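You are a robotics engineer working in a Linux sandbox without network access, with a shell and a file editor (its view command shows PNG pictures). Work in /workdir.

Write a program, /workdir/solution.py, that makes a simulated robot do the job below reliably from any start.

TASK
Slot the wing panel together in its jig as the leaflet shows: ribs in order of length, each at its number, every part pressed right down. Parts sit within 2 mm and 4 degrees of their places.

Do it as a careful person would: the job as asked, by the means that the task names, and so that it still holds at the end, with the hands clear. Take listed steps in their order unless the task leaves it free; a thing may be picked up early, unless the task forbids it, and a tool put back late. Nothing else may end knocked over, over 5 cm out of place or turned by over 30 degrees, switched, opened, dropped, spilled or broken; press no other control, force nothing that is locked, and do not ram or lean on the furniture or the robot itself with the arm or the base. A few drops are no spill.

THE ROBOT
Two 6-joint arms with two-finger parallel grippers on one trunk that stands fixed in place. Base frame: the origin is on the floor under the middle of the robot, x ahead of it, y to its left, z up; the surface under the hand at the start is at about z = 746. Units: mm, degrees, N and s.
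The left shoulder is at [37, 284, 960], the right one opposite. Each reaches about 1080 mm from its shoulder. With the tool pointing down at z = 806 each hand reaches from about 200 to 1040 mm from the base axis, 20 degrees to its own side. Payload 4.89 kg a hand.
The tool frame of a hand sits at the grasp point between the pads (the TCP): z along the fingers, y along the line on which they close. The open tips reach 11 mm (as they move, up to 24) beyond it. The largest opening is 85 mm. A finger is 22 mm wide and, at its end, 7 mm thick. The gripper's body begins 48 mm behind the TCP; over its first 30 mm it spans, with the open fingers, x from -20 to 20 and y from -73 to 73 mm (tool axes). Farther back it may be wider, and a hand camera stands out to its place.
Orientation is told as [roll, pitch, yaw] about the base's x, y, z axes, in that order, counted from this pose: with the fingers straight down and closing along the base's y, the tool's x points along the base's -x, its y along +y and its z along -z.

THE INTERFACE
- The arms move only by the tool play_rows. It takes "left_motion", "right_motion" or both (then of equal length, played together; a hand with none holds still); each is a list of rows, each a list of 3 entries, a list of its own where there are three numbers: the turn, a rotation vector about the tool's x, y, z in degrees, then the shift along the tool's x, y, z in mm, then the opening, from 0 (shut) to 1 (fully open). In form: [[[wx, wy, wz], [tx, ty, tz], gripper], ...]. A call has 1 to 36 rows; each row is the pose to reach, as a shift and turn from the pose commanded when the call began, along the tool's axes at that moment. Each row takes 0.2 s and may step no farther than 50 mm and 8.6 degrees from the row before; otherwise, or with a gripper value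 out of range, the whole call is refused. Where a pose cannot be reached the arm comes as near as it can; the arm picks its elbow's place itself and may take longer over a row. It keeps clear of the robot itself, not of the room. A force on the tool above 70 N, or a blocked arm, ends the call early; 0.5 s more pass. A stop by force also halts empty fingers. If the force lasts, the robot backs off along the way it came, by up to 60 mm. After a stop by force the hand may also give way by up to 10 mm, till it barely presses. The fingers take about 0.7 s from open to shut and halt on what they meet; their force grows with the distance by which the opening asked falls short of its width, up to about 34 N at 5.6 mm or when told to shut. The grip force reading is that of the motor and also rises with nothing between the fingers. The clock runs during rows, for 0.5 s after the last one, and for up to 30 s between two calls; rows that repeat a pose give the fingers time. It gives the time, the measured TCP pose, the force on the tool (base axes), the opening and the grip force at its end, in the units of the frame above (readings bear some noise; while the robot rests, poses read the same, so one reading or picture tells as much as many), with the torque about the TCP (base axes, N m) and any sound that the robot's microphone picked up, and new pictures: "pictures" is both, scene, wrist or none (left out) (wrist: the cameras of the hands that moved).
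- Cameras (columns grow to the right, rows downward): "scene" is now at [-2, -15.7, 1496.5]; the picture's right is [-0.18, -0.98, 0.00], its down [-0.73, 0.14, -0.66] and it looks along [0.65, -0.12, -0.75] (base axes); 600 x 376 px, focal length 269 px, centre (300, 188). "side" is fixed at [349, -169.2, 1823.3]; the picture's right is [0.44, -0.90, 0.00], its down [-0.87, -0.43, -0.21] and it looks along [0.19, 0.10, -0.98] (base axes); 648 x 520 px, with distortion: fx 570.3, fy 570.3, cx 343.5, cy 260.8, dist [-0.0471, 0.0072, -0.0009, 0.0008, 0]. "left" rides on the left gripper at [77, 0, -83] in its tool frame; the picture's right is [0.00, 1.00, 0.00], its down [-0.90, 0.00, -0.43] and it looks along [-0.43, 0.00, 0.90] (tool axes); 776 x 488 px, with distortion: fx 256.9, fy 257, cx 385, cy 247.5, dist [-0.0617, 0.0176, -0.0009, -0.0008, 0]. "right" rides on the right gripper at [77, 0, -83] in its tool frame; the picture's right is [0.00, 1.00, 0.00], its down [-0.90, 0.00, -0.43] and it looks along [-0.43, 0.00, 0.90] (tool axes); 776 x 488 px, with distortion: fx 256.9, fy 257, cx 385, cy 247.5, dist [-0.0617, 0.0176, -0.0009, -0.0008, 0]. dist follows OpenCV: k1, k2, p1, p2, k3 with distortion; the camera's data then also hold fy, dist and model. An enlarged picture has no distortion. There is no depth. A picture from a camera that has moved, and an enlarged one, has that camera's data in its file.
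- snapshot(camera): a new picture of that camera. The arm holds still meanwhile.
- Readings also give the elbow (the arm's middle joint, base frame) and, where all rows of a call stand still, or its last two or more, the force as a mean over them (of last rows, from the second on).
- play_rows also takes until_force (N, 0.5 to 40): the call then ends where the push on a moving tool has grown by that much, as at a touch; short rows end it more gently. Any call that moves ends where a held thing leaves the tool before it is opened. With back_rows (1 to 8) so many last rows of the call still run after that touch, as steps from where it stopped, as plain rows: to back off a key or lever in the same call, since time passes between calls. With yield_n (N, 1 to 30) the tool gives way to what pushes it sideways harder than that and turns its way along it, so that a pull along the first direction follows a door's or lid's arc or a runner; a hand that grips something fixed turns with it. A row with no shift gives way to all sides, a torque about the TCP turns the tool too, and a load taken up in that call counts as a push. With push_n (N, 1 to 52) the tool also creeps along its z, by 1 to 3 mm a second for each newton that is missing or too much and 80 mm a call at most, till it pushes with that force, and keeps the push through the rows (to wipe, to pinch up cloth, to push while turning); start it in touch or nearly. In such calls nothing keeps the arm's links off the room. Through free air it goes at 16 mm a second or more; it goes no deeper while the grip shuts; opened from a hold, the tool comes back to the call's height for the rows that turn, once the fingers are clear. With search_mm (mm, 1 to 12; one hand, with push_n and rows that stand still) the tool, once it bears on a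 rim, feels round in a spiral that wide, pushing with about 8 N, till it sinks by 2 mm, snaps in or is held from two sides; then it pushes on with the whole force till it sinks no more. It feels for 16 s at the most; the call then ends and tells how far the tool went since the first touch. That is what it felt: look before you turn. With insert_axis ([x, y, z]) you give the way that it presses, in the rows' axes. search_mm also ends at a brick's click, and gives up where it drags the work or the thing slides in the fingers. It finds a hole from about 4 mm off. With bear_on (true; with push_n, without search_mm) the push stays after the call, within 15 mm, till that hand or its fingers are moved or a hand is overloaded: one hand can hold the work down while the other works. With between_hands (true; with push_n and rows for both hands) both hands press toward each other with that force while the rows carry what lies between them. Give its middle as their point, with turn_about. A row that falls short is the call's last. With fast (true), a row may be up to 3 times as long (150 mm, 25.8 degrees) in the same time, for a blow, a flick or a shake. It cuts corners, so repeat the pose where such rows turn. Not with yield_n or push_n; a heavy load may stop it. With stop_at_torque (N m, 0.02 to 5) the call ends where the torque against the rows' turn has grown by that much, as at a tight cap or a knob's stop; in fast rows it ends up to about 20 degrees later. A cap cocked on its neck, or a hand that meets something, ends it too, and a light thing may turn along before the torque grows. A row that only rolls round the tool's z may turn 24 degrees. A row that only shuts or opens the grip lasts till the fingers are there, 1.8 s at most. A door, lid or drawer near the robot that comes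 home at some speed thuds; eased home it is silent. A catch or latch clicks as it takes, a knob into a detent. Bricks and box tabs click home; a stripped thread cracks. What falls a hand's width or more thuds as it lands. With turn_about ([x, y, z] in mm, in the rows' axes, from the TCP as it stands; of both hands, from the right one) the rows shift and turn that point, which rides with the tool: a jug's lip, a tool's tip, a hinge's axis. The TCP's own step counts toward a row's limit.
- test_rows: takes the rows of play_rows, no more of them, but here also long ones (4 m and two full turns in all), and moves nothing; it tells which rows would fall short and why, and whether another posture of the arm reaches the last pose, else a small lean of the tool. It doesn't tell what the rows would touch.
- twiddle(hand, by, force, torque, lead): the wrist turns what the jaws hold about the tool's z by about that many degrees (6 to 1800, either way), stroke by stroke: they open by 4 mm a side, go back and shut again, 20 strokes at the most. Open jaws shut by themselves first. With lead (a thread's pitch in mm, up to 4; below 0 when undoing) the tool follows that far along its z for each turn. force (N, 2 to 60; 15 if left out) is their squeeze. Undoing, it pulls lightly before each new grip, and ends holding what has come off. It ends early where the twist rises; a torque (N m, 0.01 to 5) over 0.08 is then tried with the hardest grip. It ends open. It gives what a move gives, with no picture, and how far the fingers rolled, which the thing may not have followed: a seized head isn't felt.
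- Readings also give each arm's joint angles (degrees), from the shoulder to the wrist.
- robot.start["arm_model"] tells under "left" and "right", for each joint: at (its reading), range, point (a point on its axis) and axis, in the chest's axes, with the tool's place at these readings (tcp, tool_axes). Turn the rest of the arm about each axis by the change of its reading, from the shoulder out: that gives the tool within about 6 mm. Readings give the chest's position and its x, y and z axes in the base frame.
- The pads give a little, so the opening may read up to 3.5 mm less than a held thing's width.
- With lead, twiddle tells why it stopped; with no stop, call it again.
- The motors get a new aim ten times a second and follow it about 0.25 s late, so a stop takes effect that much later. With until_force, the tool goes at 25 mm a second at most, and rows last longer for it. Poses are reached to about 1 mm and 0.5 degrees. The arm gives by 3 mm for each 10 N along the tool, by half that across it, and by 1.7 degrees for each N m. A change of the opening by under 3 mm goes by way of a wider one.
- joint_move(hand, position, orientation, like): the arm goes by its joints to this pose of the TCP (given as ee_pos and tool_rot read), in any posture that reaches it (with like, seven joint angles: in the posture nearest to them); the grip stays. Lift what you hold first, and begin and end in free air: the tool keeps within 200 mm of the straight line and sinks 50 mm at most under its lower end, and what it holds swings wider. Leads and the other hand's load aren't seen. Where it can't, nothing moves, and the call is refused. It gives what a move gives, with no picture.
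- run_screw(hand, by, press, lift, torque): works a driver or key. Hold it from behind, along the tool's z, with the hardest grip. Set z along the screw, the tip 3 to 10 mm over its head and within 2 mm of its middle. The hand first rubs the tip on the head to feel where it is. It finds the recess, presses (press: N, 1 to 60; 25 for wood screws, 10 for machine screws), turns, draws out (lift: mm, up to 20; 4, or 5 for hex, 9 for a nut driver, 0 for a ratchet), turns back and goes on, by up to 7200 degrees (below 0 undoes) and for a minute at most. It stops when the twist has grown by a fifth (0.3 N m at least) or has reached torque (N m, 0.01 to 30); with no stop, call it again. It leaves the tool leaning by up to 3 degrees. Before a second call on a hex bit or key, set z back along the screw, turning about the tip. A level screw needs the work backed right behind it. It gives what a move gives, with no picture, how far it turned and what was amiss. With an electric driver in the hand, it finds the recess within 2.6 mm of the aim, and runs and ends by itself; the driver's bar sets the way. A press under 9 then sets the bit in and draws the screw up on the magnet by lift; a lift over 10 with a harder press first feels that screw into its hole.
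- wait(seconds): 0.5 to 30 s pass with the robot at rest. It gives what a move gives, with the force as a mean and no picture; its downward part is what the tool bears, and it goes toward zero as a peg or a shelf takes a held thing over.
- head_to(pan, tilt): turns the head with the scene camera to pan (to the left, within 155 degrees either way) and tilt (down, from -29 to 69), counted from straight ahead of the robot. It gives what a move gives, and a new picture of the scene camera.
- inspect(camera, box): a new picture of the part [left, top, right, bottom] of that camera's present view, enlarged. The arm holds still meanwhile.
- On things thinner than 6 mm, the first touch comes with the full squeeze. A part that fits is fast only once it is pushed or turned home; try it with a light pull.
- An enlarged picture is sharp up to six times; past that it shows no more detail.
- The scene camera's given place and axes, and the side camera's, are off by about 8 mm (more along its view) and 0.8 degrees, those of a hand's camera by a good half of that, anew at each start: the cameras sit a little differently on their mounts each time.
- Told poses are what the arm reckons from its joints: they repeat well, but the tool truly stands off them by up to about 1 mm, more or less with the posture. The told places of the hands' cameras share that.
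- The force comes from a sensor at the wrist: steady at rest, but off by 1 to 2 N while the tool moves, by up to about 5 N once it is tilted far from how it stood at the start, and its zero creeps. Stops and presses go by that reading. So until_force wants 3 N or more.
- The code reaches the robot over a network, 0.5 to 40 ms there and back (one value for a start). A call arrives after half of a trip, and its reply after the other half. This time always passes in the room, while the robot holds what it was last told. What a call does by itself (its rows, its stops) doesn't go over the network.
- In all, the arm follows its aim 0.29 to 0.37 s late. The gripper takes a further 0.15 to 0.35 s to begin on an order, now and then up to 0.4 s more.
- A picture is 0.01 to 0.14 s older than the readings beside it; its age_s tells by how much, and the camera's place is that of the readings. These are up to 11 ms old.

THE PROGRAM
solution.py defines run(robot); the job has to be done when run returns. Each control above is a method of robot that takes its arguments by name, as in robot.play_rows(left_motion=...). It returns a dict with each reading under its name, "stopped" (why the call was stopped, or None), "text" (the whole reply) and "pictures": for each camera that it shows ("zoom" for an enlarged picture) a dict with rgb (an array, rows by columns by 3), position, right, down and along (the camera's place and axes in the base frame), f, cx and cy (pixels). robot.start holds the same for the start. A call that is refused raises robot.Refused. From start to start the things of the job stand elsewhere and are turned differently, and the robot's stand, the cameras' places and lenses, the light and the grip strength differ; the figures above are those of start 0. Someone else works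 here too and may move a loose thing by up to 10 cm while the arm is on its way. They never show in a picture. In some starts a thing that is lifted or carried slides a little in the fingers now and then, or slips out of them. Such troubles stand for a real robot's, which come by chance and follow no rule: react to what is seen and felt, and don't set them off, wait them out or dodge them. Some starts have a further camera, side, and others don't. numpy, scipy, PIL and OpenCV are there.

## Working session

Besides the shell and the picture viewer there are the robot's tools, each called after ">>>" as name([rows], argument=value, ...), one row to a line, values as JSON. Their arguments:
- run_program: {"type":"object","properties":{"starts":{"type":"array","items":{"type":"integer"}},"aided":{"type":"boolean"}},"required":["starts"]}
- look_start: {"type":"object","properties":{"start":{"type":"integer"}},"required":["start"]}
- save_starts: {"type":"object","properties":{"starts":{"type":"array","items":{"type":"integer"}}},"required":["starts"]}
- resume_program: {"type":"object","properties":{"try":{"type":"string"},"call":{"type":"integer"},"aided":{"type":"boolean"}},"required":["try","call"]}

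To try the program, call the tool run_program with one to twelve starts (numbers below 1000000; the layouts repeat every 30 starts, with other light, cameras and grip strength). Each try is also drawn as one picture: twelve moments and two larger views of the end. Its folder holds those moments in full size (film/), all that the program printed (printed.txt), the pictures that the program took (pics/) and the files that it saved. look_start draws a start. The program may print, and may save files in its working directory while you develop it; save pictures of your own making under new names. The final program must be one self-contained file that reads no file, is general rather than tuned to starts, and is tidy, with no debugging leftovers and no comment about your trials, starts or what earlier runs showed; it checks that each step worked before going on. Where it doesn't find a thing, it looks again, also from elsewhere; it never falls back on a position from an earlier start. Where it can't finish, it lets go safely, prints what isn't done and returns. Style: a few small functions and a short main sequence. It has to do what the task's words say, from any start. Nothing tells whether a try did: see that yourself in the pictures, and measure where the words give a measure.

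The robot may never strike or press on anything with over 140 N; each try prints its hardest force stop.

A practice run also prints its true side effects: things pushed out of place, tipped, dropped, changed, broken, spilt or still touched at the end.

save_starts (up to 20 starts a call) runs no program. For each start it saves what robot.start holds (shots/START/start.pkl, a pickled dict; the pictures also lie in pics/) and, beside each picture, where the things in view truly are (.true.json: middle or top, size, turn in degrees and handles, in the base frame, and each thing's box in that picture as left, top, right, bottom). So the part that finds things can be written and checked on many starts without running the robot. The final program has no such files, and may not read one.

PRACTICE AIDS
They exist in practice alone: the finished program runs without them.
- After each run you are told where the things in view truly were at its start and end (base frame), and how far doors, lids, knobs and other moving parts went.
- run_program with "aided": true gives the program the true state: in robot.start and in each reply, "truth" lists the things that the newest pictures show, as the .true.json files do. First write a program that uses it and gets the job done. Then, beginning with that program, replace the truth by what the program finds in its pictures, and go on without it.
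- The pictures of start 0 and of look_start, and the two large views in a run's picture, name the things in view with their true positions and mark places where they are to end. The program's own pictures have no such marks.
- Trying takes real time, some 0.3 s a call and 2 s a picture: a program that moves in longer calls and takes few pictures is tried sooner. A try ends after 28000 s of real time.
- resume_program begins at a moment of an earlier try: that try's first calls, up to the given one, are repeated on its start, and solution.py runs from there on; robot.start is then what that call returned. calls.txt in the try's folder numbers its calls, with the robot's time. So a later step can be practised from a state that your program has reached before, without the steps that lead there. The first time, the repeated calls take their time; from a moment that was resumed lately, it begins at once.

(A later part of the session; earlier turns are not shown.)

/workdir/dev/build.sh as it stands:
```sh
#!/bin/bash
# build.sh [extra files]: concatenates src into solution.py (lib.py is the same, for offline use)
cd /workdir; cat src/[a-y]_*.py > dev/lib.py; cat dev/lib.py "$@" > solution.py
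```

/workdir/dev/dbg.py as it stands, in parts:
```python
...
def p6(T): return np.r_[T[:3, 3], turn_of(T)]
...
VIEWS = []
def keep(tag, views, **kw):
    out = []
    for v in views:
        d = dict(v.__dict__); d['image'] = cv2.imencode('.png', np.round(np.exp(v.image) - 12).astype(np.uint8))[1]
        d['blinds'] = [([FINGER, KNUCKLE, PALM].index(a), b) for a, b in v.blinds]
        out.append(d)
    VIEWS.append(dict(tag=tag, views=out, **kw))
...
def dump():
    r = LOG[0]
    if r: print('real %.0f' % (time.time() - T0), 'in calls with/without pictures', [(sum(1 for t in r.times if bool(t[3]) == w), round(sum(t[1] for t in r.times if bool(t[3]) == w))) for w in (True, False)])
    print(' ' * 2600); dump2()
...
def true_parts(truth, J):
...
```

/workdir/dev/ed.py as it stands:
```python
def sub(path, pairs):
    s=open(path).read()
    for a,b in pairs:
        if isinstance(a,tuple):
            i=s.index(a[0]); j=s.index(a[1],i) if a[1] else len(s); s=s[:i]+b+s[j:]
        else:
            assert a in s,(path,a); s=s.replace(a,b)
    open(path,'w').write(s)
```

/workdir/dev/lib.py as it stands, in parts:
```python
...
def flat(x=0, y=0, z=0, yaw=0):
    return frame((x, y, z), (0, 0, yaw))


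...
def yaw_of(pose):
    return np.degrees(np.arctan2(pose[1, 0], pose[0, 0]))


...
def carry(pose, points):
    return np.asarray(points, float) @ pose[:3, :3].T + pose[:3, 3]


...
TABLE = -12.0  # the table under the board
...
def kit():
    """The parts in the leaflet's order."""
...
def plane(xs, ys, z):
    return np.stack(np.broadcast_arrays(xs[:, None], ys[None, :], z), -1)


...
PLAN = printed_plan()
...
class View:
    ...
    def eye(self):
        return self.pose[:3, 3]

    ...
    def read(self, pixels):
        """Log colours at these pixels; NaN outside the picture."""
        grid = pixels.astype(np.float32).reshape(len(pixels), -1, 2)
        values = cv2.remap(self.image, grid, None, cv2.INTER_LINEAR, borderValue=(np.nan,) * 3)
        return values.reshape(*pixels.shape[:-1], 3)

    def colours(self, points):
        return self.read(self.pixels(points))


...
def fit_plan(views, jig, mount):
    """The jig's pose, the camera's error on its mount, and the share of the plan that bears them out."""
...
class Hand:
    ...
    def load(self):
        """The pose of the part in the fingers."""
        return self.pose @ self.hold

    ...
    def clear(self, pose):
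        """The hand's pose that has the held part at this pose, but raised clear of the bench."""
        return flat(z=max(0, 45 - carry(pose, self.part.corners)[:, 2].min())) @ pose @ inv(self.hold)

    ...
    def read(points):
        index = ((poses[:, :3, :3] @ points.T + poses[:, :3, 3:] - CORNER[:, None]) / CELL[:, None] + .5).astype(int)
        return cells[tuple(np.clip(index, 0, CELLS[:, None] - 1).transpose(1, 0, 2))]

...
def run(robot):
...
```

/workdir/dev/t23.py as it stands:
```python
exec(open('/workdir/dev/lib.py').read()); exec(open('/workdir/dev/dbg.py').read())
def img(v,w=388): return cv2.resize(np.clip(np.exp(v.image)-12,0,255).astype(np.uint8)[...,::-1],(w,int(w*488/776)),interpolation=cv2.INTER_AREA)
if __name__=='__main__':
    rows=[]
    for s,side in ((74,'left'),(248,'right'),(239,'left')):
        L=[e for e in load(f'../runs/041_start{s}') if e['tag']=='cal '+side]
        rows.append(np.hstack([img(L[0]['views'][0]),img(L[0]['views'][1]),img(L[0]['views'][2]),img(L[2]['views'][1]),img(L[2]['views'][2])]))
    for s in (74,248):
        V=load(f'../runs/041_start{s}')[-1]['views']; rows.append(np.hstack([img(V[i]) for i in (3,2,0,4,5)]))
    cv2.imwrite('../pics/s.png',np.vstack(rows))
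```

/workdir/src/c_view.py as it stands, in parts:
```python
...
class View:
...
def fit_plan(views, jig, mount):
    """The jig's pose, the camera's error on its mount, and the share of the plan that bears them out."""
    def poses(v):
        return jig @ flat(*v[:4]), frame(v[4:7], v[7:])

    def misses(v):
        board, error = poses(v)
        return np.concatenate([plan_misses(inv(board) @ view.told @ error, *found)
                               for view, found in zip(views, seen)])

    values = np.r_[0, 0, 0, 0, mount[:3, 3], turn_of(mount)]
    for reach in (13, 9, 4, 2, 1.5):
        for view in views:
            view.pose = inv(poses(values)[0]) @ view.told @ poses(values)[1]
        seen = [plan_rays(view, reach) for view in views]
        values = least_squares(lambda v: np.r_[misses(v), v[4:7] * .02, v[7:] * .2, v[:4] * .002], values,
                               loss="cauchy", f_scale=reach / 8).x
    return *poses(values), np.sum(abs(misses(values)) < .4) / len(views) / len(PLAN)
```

View /workdir/pics/s.png

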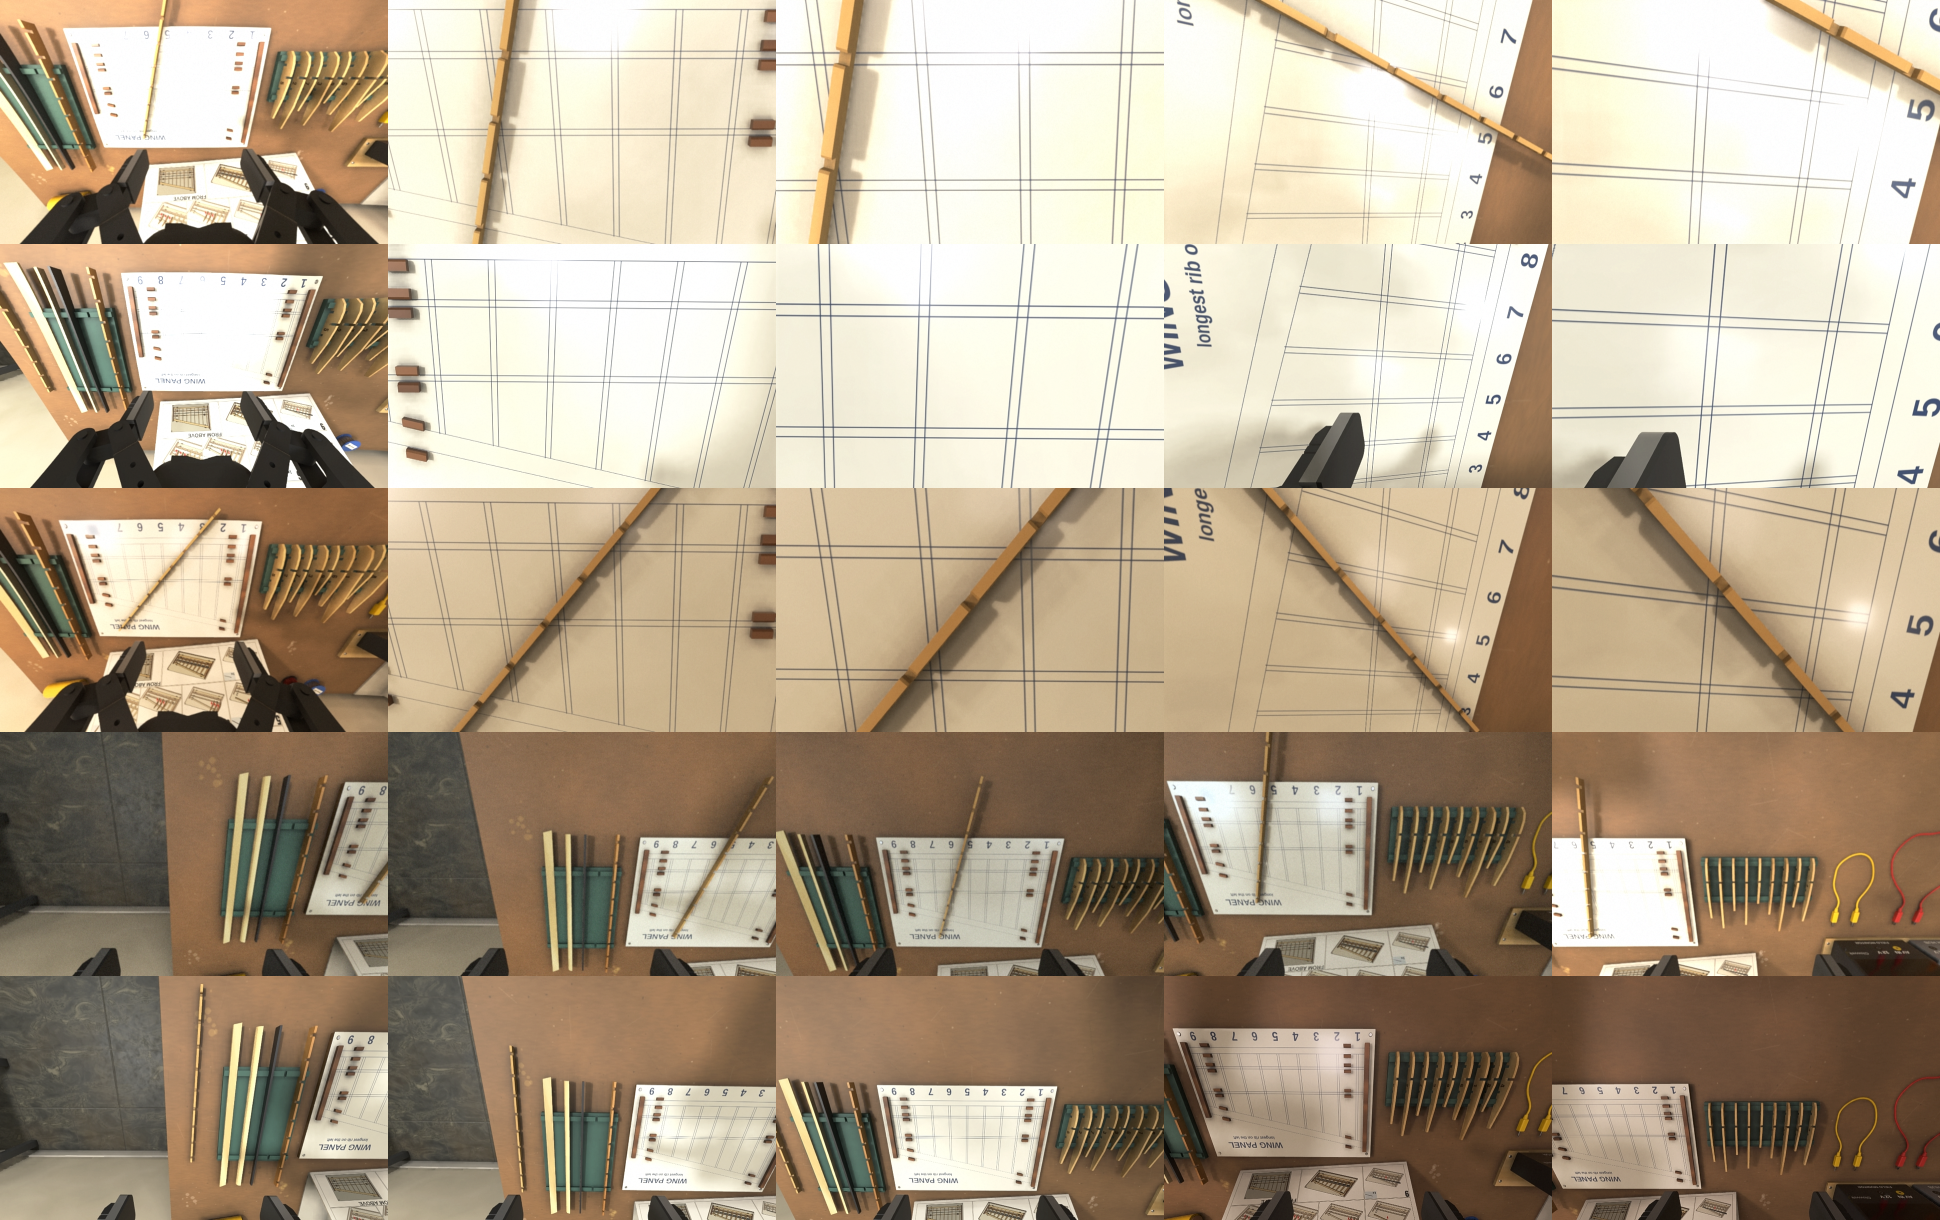

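```bash
cd /workdir/dev; grep -h -i "force\|block" ../runs/027*/printed.txt ../runs/02[0-6]*/printed.txt | cut -c1-260 | sort | uniq | head -8; cat > t24.py <<'EOF'
exec(open('/workdir/dev/lib.py').read()); exec(open('/workdir/dev/dbg.py').read())
import glob,sys
from multiprocessing import Pool
def one(run):
    L=load(run); out=[]
    for side in ('right','left'):
        E=[e for e in L if e['tag']=='cal '+side]; txt=[]
        for k in (0,1,2):
            views=[e['views'][k] for e in E]
            j0,m0,s0=fit_plan([E[0]['views'][min(k,1)]],E[0]['jig'],np.eye(4))
            j,m,s=fit_plan(views,j0,m0)
            txt.append('%s %s %.2f'%(np.r_[j[:3,3]%[50,50,750],yaw_of(j)].round(1),p6(m).round(1),s))
        out.append(run[-3:]+side[0]+' '+' | '.join(txt))
    return '\n'.join(out)
if __name__=='__main__':
    np.set_printoptions(precision=1,floatmode='fixed')
    for t in Pool(4).map(one,sorted(glob.glob('../runs/041_*'))): print(t)
EOF
nproc; time python t24.py
```

```text
   [25 t=106.7] stopped in row 13 (left hand): the arm was blocked (forearm on something outside); the commanded pose is now the measured one ['the left forearm leant on something, up to 83 N', 'stops so far: 1']
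   [28 t=112.4] stopped in row 2 (left hand): the arm was blocked (forearm on something outside); the commanded pose is now the measured one ['the left forearm leant on something, up to 60 N', 'stops so far: 2']
   [31 t=119.0] stopped in row 2 (left hand): the arm was blocked (forearm on something outside); the commanded pose is now the measured one ['the left forearm leant on something, up to 58 N', 'stops so far: 3']
   [36 t=124.9] stopped in row 2 (left hand): the arm was blocked (forearm on something outside); the commanded pose is now the measured one ['the left forearm leant on something, up to 34 N', 'stops so far: 4']
   [39 t=131.5] stopped in row 2 (left hand): the arm was blocked (forearm on something outside); the commanded pose is now the measured one ['the left forearm leant on something, up to 68 N', 'hardest press of base, trunk or arm so far: 44 N', 'stops so far: 
   [469 t=1046.0] stopped in row 13 (left hand): the force on the tool passed its limit at 81 N (the readings are from after the stop); the commanded pose is now the me ['stops so far: 1, the hardest at 81 N']
   [471 t=1047.5] stopped in row 5 (left hand): the force on the tool passed its limit at 80 N (the readings are from after the stop); the commanded pose is now the mea ['stops so far: 2, the hardest at 81 N']
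   [488 t=1090.9] stopped in row 14 (left hand): the force on the tool passed its limit at 70 N (the readings are from after the stop); the commanded pose is now the me ['stops so far: 3, the hardest at 81 N']
2
202r [39.0 20.2  1.8  0.0] [-4.2 -0.8 13.3  0.1 -0.4  0.4] 0.81 | [39.1 20.2  2.0  0.0] [-4.4 -1.0 13.1 -0.0 -0.3  0.4] 0.48 | [39.1 20.1  2.1  0.0] [-4.4 -1.0 13.2 -0.0 -0.3  0.4] 0.19
202l [39.7 19.0  1.7  0.1] [-0.8 -4.2  1.2 -0.4 -0.3 -0.2] 0.80 | [39.8 18.9  1.7  0.2] [-1.0 -4.3  1.0 -0.4 -0.3 -0.2] 0.52 | [39.8 19.0  1.7  0.2] [-1.5 -4.3  1.1 -0.4 -0.1 -0.2] 0.21
203r [39.9 19.7  1.6 -0.1] [ 4.1  0.1 -5.0 -0.3 -0.4  0.0] 0.82 | [39.9 19.7  1.4 -0.1] [ 4.2  0.1 -5.1 -0.3 -0.4  0.1] 0.57 | [39.9 19.7  1.5 -0.0] [ 4.1  0.3 -5.0 -0.2 -0.4  0.0] 0.24
203l [39.7 20.5  1.6 -0.1] [-1.0 -2.1  3.6 -0.3  0.2  0.0] 0.64 | [39.7 20.5  1.9 -0.1] [-1.0 -2.0  3.3 -0.4  0.2  0.0] 0.57 | [39.7 20.5  1.8 -0.1] [-1.2 -2.0  3.4 -0.3  0.2  0.0] 0.23
215r [39.3 20.4  2.2 -0.0] [-1.5 -3.3 -8.3 -0.5  0.1 -0.1] 0.84 | [39.3 20.4  2.2  0.0] [-1.5 -3.4 -8.3 -0.5  0.1 -0.1] 0.59 | [39.3 20.4  2.2  0.0] [-1.5 -3.7 -8.2 -0.6  0.1 -0.1] 0.24
215l [39.7 19.4  1.4  0.1] [ 0.8 -6.5 -5.5  0.1  0.1 -0.2] 0.86 | [39.7 19.4  1.6  0.1] [ 1.0 -6.1 -5.6  0.1  0.0 -0.2] 0.58 | [39.7 19.4  1.7  0.1] [ 1.0 -5.6 -5.5  0.2  0.0 -0.2] 0.24
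220r [40.6 19.9  1.8 -0.0] [  0.8  -1.5 -10.5   0.1   0.4  -0.1] 0.76 | [40.6 19.9  1.8 -0.0] [  0.7  -1.7 -10.6   0.0   0.4  -0.1] 0.56 | [40.6 19.9  1.8 -0.0] [  0.7  -1.6 -10.6   0.0   0.4  -0.1] 0.24
220l [38.7 19.9  1.7  0.1] [-8.0 -0.3 11.2 -0.4 -0.1  0.0] 0.82 | [38.7 19.8  1.5  0.1] [-8.4 -0.4 11.1 -0.5 -0.0  0.0] 0.49 | [38.8 19.8  1.6  0.1] [-8.6 -0.3 11.1 -0.5  0.0  0.0] 0.20
227r [40.2 19.8  2.5 -0.1] [ 3.5  2.2  7.3  0.3 -0.3 -0.0] 0.78 | [40.3 19.9  2.7 -0.1] [ 3.7  2.5  7.1  0.3 -0.4  0.0] 0.51 | [40.2 19.9  2.6 -0.0] [ 3.6  2.6  7.3  0.4 -0.3 -0.0] 0.21
227l [39.5 18.9  2.1 -0.1] [-1.5  3.0  2.2  0.2 -0.3 -0.3] 0.80 | [39.6 19.0  2.1 -0.0] [-1.5  3.3  2.2  0.2 -0.3 -0.3] 0.51 | [39.6 19.0  2.1 -0.0] [-1.5  3.4  2.1  0.2 -0.2 -0.3] 0.22
237r [38.6 19.7  2.1  0.1] [ -3.1   5.2 -12.6   0.4  -0.0   0.1] 0.75 | [38.6 19.7  2.1  0.1] [ -3.1   5.2 -12.6   0.4  -0.0   0.1] 0.55 | [38.6 19.7  2.2  0.1] [ -3.1   5.5 -12.5   0.5  -0.0   0.1] 0.23
237l [39.6 19.6  1.6  0.0] [-2.2 -2.7  4.4  0.2  0.2  0.1] 0.80 | [39.5 19.6  1.4  0.0] [-2.2 -2.7  4.5  0.2  0.2  0.1] 0.53 | [39.5 19.6  1.4  0.0] [-2.3 -2.6  4.5  0.2  0.2  0.1] 0.22
239r [40.1 19.4  1.0  0.0] [-2.6  7.5  4.1  0.4 -0.0  0.2] 0.76 | [40.2 19.5  1.1 -0.0] [-2.3  7.7  3.9  0.4 -0.1  0.2] 0.50 | [40.1 19.4  1.1  0.0] [-2.5  7.6  4.0  0.4 -0.1  0.2] 0.21
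239l [39.4 20.3  2.4 -0.0] [ 1.3 -6.1 -4.5  0.1  0.4 -0.4] 0.79 | [39.4 20.2  2.6 -0.0] [ 1.3 -6.1 -4.7  0.1  0.5 -0.3] 0.54 | [39.4 20.3  2.5 -0.1] [ 1.6 -6.1 -4.6  0.1  0.4 -0.3] 0.22
248r [39.3 19.6  2.4  0.1] [-4.9 -0.3 -4.8  0.1  0.1 -0.5] 0.48 | [39.5 19.6  2.7  0.0] [-4.8  0.4 -5.2  0.2  0.0 -0.5] 0.57 | [39.4 19.6  2.4  0.1] [-4.9  0.5 -5.0  0.2  0.1 -0.5] 0.24
248l [40.5 19.4  1.6  0.1] [-0.9  2.4 -1.5 -0.1 -0.3 -0.1] 0.88 | [40.5 19.5  1.6  0.1] [-1.0  2.4 -1.7 -0.1 -0.3 -0.1] 0.58 | [40.6 19.5  1.6  0.1] [-1.0  2.6 -1.6 -0.0 -0.3 -0.1] 0.23
259r [38.6 20.7  1.7 -0.3] [ 7.4 -2.7 -0.1  0.0 -0.3 -0.1] 0.75 | [38.7 20.6  1.9 -0.2] [ 7.5 -2.4 -0.2  0.0 -0.3 -0.1] 0.48 | [38.7 20.5  1.9 -0.2] [ 7.6 -2.5 -0.0  0.0 -0.4 -0.1] 0.21
259l [40.0 19.9  1.4 -0.0] [ 2.5 -2.4  2.3  0.1 -0.2 -0.1] 0.80 | [40.0 19.9  1.6 -0.1] [ 3.0 -2.1  2.3  0.1 -0.3 -0.1] 0.52 | [40.0 19.9  1.7 -0.0] [ 3.0 -1.9  2.3  0.2 -0.3 -0.1] 0.23
266r [40.5  7.8  2.1  0.3] [-5.8 -5.4  4.9 -0.1 -0.1 -0.1] 0.57 | [40.5  7.8  2.2  0.4] [-5.9 -5.4  4.7 -0.2 -0.0 -0.1] 0.44 | [40.4  7.8  2.2  0.4] [-6.0 -5.6  4.7 -0.3  0.0 -0.1] 0.21
266l [39.7 19.3  2.1  0.0] [ 4.7  2.4 -3.8 -0.1 -0.3  0.2] 0.72 | [39.8 19.2  2.1  0.0] [ 4.5  2.3 -4.0 -0.1 -0.2  0.2] 0.58 | [39.8 19.3  2.1  0.1] [ 4.6  2.4 -3.9 -0.1 -0.2  0.2] 0.24
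t74r [39.7 20.5  2.5  0.0] [-0.8  4.1 10.2  0.1  0.1 -0.3] 0.73 | [39.8 20.5  2.6  0.0] [-0.9  4.1  9.9  0.1  0.2 -0.4] 0.49 | [39.7 20.4  2.5  0.1] [-1.4  4.2 10.0  0.1  0.3 -0.4] 0.19
t74l [40.5 19.1  1.8  0.1] [-3.2 -1.2  2.1  0.0  0.5  0.1] 0.14 | [40.5 19.1  1.8  0.0] [-3.4 -1.1  1.9  0.0  0.5  0.2] 0.51 | [40.4 19.1  1.8 -0.0] [-3.3 -1.1  1.9  0.0  0.5  0.2] 0.20
t83r [39.8 20.5  1.8 -0.0] [ 0.0  0.9 -2.0  0.1  1.1  0.0] 0.73 | [39.7 20.5  1.7 -0.0] [-0.0  0.8 -2.0  0.0  1.1  0.0] 0.55 | [39.6 20.5  1.7  0.1] [-0.2  1.0 -1.8  0.1  1.2 -0.0] 0.23
t83l [38.4 19.4  1.3  0.1] [-2.3  3.8 -6.5  0.3 -0.3  0.1] 0.81 | [38.4 19.4  1.2 -0.0] [-2.0  3.3 -6.5  0.1 -0.4  0.1] 0.58 | [38.5 19.4  1.3  0.0] [-2.1  3.2 -6.3  0.1 -0.4  0.1] 0.24
real	0m38.243s
user	1m5.247s
sys	0m8.782s
```

```bash
cd /workdir; for r in runs/041_*; do echo $r $(head -2 $r/printed.txt); done; cd dev; python - <<'EOF'
exec(open('t23.py').read().split("if __name__")[0])
L=load('../runs/041_start266'); v=L[0]['views'][0]; cv2.imwrite('../pics/s.png',img(v,1000))
EOF
```

```text
runs/041_start202 0.71752375 [542. -30. 750.] 0.867383 [542. -25. 750.]
runs/041_start203 0.88647515 [592. 15. 750.] 0.800645 [592. 20. 750.]
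runs/041_start215 0.9719093 [592. 20. 750.] 1.0084825 [597. 15. 750.]
runs/041_start220 0.94069564 [547. -40. 750.] 0.7746379 [537. -35. 750.]
runs/041_start227 0.7889848 [542. -90. 750.] 0.98913765 [537. -80. 750.]
runs/041_start237 0.9388287 [537. -35. 750.] 0.8990116 [542. -35. 750.]
runs/041_start239 0.89089 [632. -80. 750.] 0.90929043 [647. -85. 750.]
runs/041_start248 0.8322831 [542. -25. 750.] 1.0032017 [537. -30. 750.]
runs/041_start259 0.9003565 [592. -40. 750.] 0.8809541 [592. -30. 750.]
runs/041_start266 0.77858603 [597. 5. 750.] 0.93042505 [587. -35. 750.]
runs/041_start74 0.75494957 [ 637. -185. 750.] 0.66348827 [ 642. -180. 750.]
runs/041_start83 0.88949144 [592. 10. 750.] 0.910619 [587. 25. 750.]
```

View /workdir/pics/s.png

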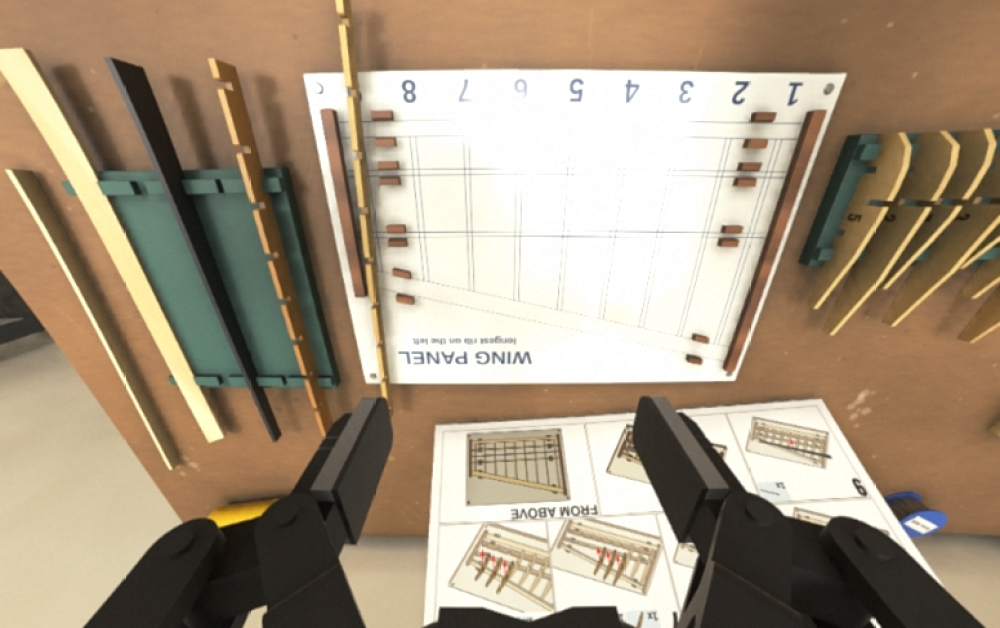

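```bash
cd /workdir/dev; python - <<'EOF'
exec(open('t23.py').read().split("if __name__")[0])
L=load('../runs/041_start266'); v=L[0]['views'][0]; J=L[0]['jig']; print(J, v.told[:3,3])
v.pose=v.told
xs,ys=np.arange(400,1000,1.),np.arange(-400,300,1.)
im=np.nan_to_num(np.exp(v.colours(plane(xs,ys,750)))-12).clip(0,255).astype(np.uint8)[...,::-1].copy()
for Jx,c in ((J,(0,0,255)),(flat(590,-30,750),(0,255,0))):
    P=carry(Jx,[[-39,-185,0],[215,-185,0],[215,185,0],[-39,185,0]]); cv2.polylines(im,[np.c_[P[:,1]+400,P[:,0]-400].astype(np.int32)],True,c,1)
cv2.imwrite('../pics/s.png',im)
EOF
```

```text
[[  1.   0.   0. 597.]
 [  0.   1.   0.   5.]
 [  0.   0.   1. 750.]
 [  0.   0.   0.   1.]] [ 610.5  -78.5 1023.2]
```

View /workdir/pics/s.png

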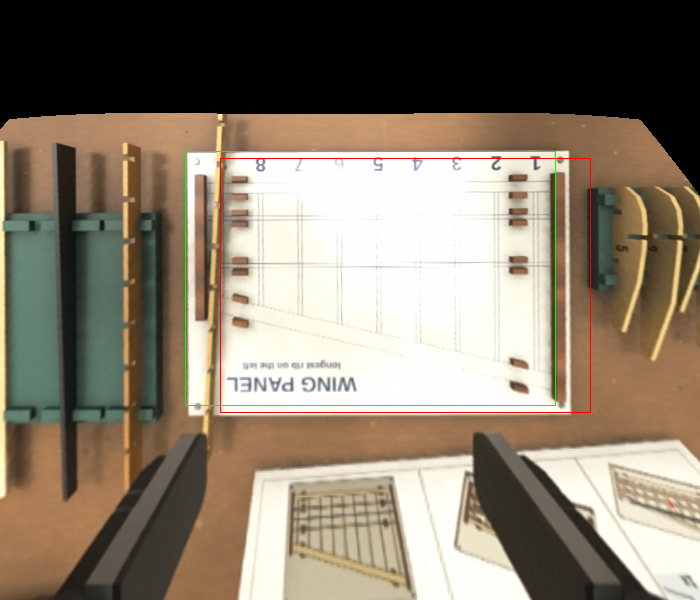

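```bash
cd /workdir/dev; cat > prep.py <<'EOF'
# prep.py RUNGLOB: calibrates x3 runs offline and stores calibrated survey views + truth in dev/sv/START.pkl
exec(open('/workdir/dev/lib.py').read()); exec(open('/workdir/dev/dbg.py').read())
import glob,sys,os
from multiprocessing import Pool
def one(run):
    L=load(run); H={}; txt=''
    for side in ('right','left'):
        E=[e for e in L if e['tag']=='cal '+side]; views=[e['views'][1] for e in E]
        fits=[fit_plan(views,*fit_plan(views[:1],E[0]['jig']@flat(y=y),np.eye(4))[:2]) for y in (-38,-19,0,19,38)]
        j,m,s=max(fits,key=lambda f:f[2]); v=views[0]; v.pose=inv(j)@v.told@m
        H[side]=dict(jig=j,mount=m,rough=E[0]['jig'],f=E[0]['views'][0].focal[0],white=np.nanmedian(v.colours(plane(np.arange(0,200,5),np.arange(-150,150,5),0)),(0,1)))
        txt+=' %s %s'%((j[:3,3]%[50,50,750]).round(1),np.array([f[2] for f in fits]))
    V=L[-1]['views']
    for v in V:
        side=min(H,key=lambda k:norm(v.told[:2,3]-(60,420 if k=='left' else -420))); h=H[side]
        v.pose=inv(h['jig'])@v.told@h['mount']; v.white=h['white']; v.side=side
        v.blinds=[(a,inv(h['jig'])@h['rough']@b) for a,b in v.blinds]
    VIEWS.clear(); keep('survey',V,truth=true_parts(L[-1]['truth'],H['right']['jig']))
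    d='/workdir/dev/sv/'+run.split('start')[-1]; os.makedirs(d,exist_ok=True); pickle.dump(VIEWS,open(d+'/views.pkl','wb'))
    return run[-3:]+txt
if __name__=='__main__':
    for t in Pool(2).map(one,sorted(glob.glob(sys.argv[1]))): print(t)
EOF
time python prep.py '../runs/041_*'; cat > t25.py <<'EOF'
exec(open('/workdir/dev/lib.py').read()); exec(open('/workdir/dev/dbg.py').read())
import glob
for d in sorted(glob.glob('sv/*')):
    e=load(d)[0]; T=e['truth']; P={p.name:p for p in kit()}
    for i in (2,5):
        v=e['views'][i]; y0=v.eye[1]
        tab=np.nanmedian(v.colours(plane(np.arange(-130,-45,5),y0+np.arange(-150,150,5),TABLE)),(0,1))
        ch=lambda c:'%5.2f %5.2f %5.2f'%(c[1],c[0]-c[1],c[1]-c[2])
        s=d[3:].rjust(3)+v.side[0]+' tab-white '+ch(tab-v.white)
        for n in (('main spar','leading edge','trailing edge','top spar') if i==2 else ('rib 2','rib 8')):
            p=P[n]; x=np.linspace(-.8,.8,30)*(p.length/2 if p.long else 35)
            pts=np.c_[x,0*x,0*x+{'main spar':17,'leading edge':10,'trailing edge':6,'top spar':12}.get(n,p.height-3)]
            s+=' | '+ch(np.nanmedian(v.colours(carry(T[n][0],pts)),0)-tab)
        print(s)
EOF
python t25.py 2>&1 | grep -v "Warn\|fnb"
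```

```text
202 [39.1 20.2  2. ] [0.45 0.45 0.48 0.48 0.36] [39.8 18.9  1.7] [0.45 0.52 0.52 0.44 0.44]
203 [39.9 19.7  1.4] [0.52 0.52 0.57 0.57 0.43] [39.7 20.5  1.9] [0.5  0.5  0.57 0.57 0.48]
215 [39.3 20.4  2.2] [0.54 0.54 0.59 0.59 0.45] [39.7 19.4  1.6] [0.52 0.52 0.58 0.58 0.49]
220 [40.6 19.9  1.8] [0.51 0.51 0.56 0.56 0.42] [38.7 19.8  1.5] [0.44 0.44 0.49 0.49 0.43]
227 [40.3 19.9  2.7] [0.46 0.46 0.51 0.51 0.38] [39.6 19.   2.1] [0.45 0.45 0.51 0.51 0.44]
237 [38.6 19.7  2.1] [0.51 0.51 0.55 0.55 0.42] [39.5 19.6  1.4] [0.48 0.48 0.53 0.53 0.46]
239 [40.2 19.5  1.1] [0.47 0.47 0.5  0.5  0.39] [39.4 20.2  2.6] [0.49 0.49 0.54 0.54 0.46]
248 [39.5 19.6  2.7] [0.52 0.57 0.57 0.57 0.43] [40.5 19.5  1.6] [0.52 0.52 0.58 0.58 0.49]
259 [38.7 20.6  1.9] [0.46 0.46 0.48 0.48 0.38] [40.  19.9  1.6] [0.47 0.52 0.52 0.46 0.46]
266 [40.7 19.8  2.2] [0.53 0.53 0.44 0.44 0.38] [39.8 19.2  2.1] [0.51 0.51 0.58 0.58 0.48]
t74 [39.8 20.5  2.6] [0.46 0.46 0.49 0.49 0.37] [40.5 19.1  1.8] [0.45 0.51 0.51 0.51 0.44]
t83 [39.7 20.5  1.7] [0.52 0.52 0.55 0.55 0.42] [38.4 19.4  1.2] [0.51 0.58 0.58 0.5  0.5 ]
202r tab-white -0.57  0.18  0.14 |  0.23  0.07  0.15 |  0.58 -0.09  0.08 |  0.47 -0.05  0.08 | -0.48 -0.20 -0.20
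202l tab-white -0.71  0.16  0.13 |  0.51 -0.01  0.12 |  0.37 -0.01  0.13
203r tab-white -0.73  0.20  0.16 |  0.22  0.06  0.16 |  0.63 -0.13  0.05 |  0.51 -0.09  0.11 | -0.50 -0.22 -0.21
203l tab-white -0.74  0.18  0.15 |  0.57 -0.05  0.13 |  0.46 -0.02  0.13
215r tab-white -0.59  0.21  0.14 |  0.09  0.07  0.18 |  0.59 -0.13  0.08 |  0.46 -0.09  0.10 | -0.52 -0.24 -0.19
215l tab-white -0.78  0.19  0.14 |  0.48 -0.02  0.10 |  0.31 -0.04  0.06
220r tab-white -0.60  0.19  0.15 |  0.13  0.08  0.18 |  0.63 -0.12  0.08 |  0.49 -0.08  0.11 | -0.51 -0.22 -0.22
220l tab-white -0.70  0.18  0.13 |  0.51 -0.02  0.11 |  0.42 -0.02  0.11
227r tab-white -0.53  0.19  0.14 |  0.15  0.08  0.17 |  0.64 -0.12  0.07 |  0.49 -0.07  0.11 | -0.51 -0.22 -0.22
227l tab-white -0.71  0.17  0.13 |  0.52 -0.02  0.07 |  0.39 -0.02  0.08
237r tab-white -0.57  0.17  0.12 |  0.11  0.08  0.14 |  0.45 -0.07  0.06 |  0.42 -0.06  0.10 | -0.62 -0.16 -0.19
237l tab-white -0.63  0.16  0.10 |  0.45 -0.01  0.11 |  0.29 -0.01  0.10
239r tab-white -0.56  0.21  0.15 |  0.17  0.06  0.14 |  0.65 -0.15  0.06 |  0.47 -0.10  0.11 | -0.52 -0.24 -0.24
239l tab-white -0.67  0.18  0.13 |  0.47 -0.03  0.09 |  0.41 -0.03  0.09
248r tab-white -0.63  0.23  0.18 |  0.19  0.05  0.16 |  0.62 -0.22  0.03 |  0.50 -0.11  0.11 | -0.52 -0.22 -0.21
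248l tab-white -0.83  0.20  0.16 |  0.56 -0.05  0.10 |  0.40 -0.03  0.12
259r tab-white -0.64  0.19  0.13 |  0.15  0.07  0.15 |  0.45 -0.08  0.09 |  0.47 -0.07  0.10 | -0.52 -0.23 -0.21
259l tab-white -0.76  0.16  0.12 |  0.51 -0.02  0.08 |  0.34 -0.02  0.10
266r tab-white -0.56  0.22  0.17 |  0.11  0.06  0.16 |  0.53 -0.14  0.05 |  0.43 -0.12  0.11 | -0.55 -0.26 -0.19
266l tab-white -0.61  0.21  0.17 |  0.52 -0.10  0.12 |  0.42 -0.05  0.10
 74r tab-white -0.58  0.22  0.17 |  0.14  0.06  0.18 |  0.61 -0.16  0.05 |  0.52 -0.13  0.10 | -0.47 -0.24 -0.20
 74l tab-white -0.59  0.19  0.15 |  0.50 -0.09  0.12 |  0.32 -0.03  0.12
 83r tab-white -0.74  0.21  0.16 |  0.11  0.07  0.16 |  0.52 -0.12  0.10 |  0.42 -0.07  0.12 | -0.51 -0.20 -0.21
 83l tab-white -0.63  0.19  0.14 |  0.53 -0.04  0.13 |  0.31 -0.02  0.12
real	0m50.746s
user	1m28.662s
sys	0m10.650s
```

```bash
cd /workdir; cat > /tmp/e3.py <<'EOF'
import sys; sys.path.insert(0,'/workdir/dev')
from ed import sub
S='/workdir/src/'
sub(S+'c_view.py', [
('''    """The jig's pose, the camera's error on its mount, and the share of the plan that bears them out."""
''','''    """The jig's pose and the camera's error on its mount, and the share of the plan that bears them out.

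    The slanted lines of the trailing edge count on their own, as they alone tell one rib's place from the next.
    """
'''),
('''    return *poses(values), np.sum(abs(misses(values)) < .4) / len(views) / len(PLAN)
''','''    met = np.concatenate([numbers for numbers, _ in seen])[abs(misses(values)) < .4]
    shares, slanted = np.bincount(met, minlength=len(PLAN)) / len(views), PLAN[:, 4] > 12
    return *poses(values), min(shares[slanted].mean(), shares[~slanted].mean())
'''),
])
EOF
python /tmp/e3.py; dev/build.sh; cd dev; time python prep.py '../runs/041_*'
```

```text
202 [39.1 20.2  2. ] [0.   0.   0.45 0.45 0.  ] [39.8 18.9  1.7] [0.   0.38 0.38 0.   0.  ]
203 [39.9 19.7  1.4] [0.   0.   0.57 0.57 0.  ] [39.7 20.5  1.9] [0.   0.   0.41 0.41 0.  ]
215 [39.3 20.4  2.2] [0.   0.   0.55 0.55 0.  ] [39.7 19.4  1.6] [0.   0.   0.33 0.33 0.  ]
220 [40.6 19.9  1.8] [0.   0.   0.55 0.55 0.  ] [38.7 19.8  1.5] [0.   0.   0.29 0.29 0.  ]
227 [40.3 19.9  2.7] [0.  0.  0.5 0.5 0. ] [39.6 19.   2.1] [0.   0.   0.36 0.36 0.01]
237 [38.6 19.7  2.1] [0.   0.   0.53 0.53 0.  ] [39.5 19.6  1.4] [0.   0.   0.35 0.35 0.  ]
239 [40.2 19.5  1.1] [0.   0.   0.35 0.35 0.01] [39.4 20.2  2.6] [0.   0.   0.38 0.38 0.  ]
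248 [39.5 19.6  2.7] [0.   0.53 0.53 0.53 0.  ] [40.5 19.5  1.6] [0.   0.   0.41 0.41 0.  ]
259 [38.7 20.6  1.9] [0.   0.   0.34 0.34 0.  ] [40.  19.9  1.6] [0.   0.25 0.25 0.   0.  ]
266 [40.7 19.8  2.2] [0.4  0.4  0.   0.   0.01] [39.8 19.2  2.1] [0.   0.   0.42 0.42 0.  ]
t74 [39.8 20.5  2.6] [0.01 0.01 0.43 0.43 0.  ] [40.5 19.1  1.8] [0.   0.38 0.38 0.38 0.  ]
t83 [39.7 20.5  1.7] [0.   0.   0.44 0.44 0.  ] [38.4 19.4  1.2] [0.   0.39 0.39 0.   0.  ]
real	0m51.142s
user	1m27.824s
sys	0m11.888s
```

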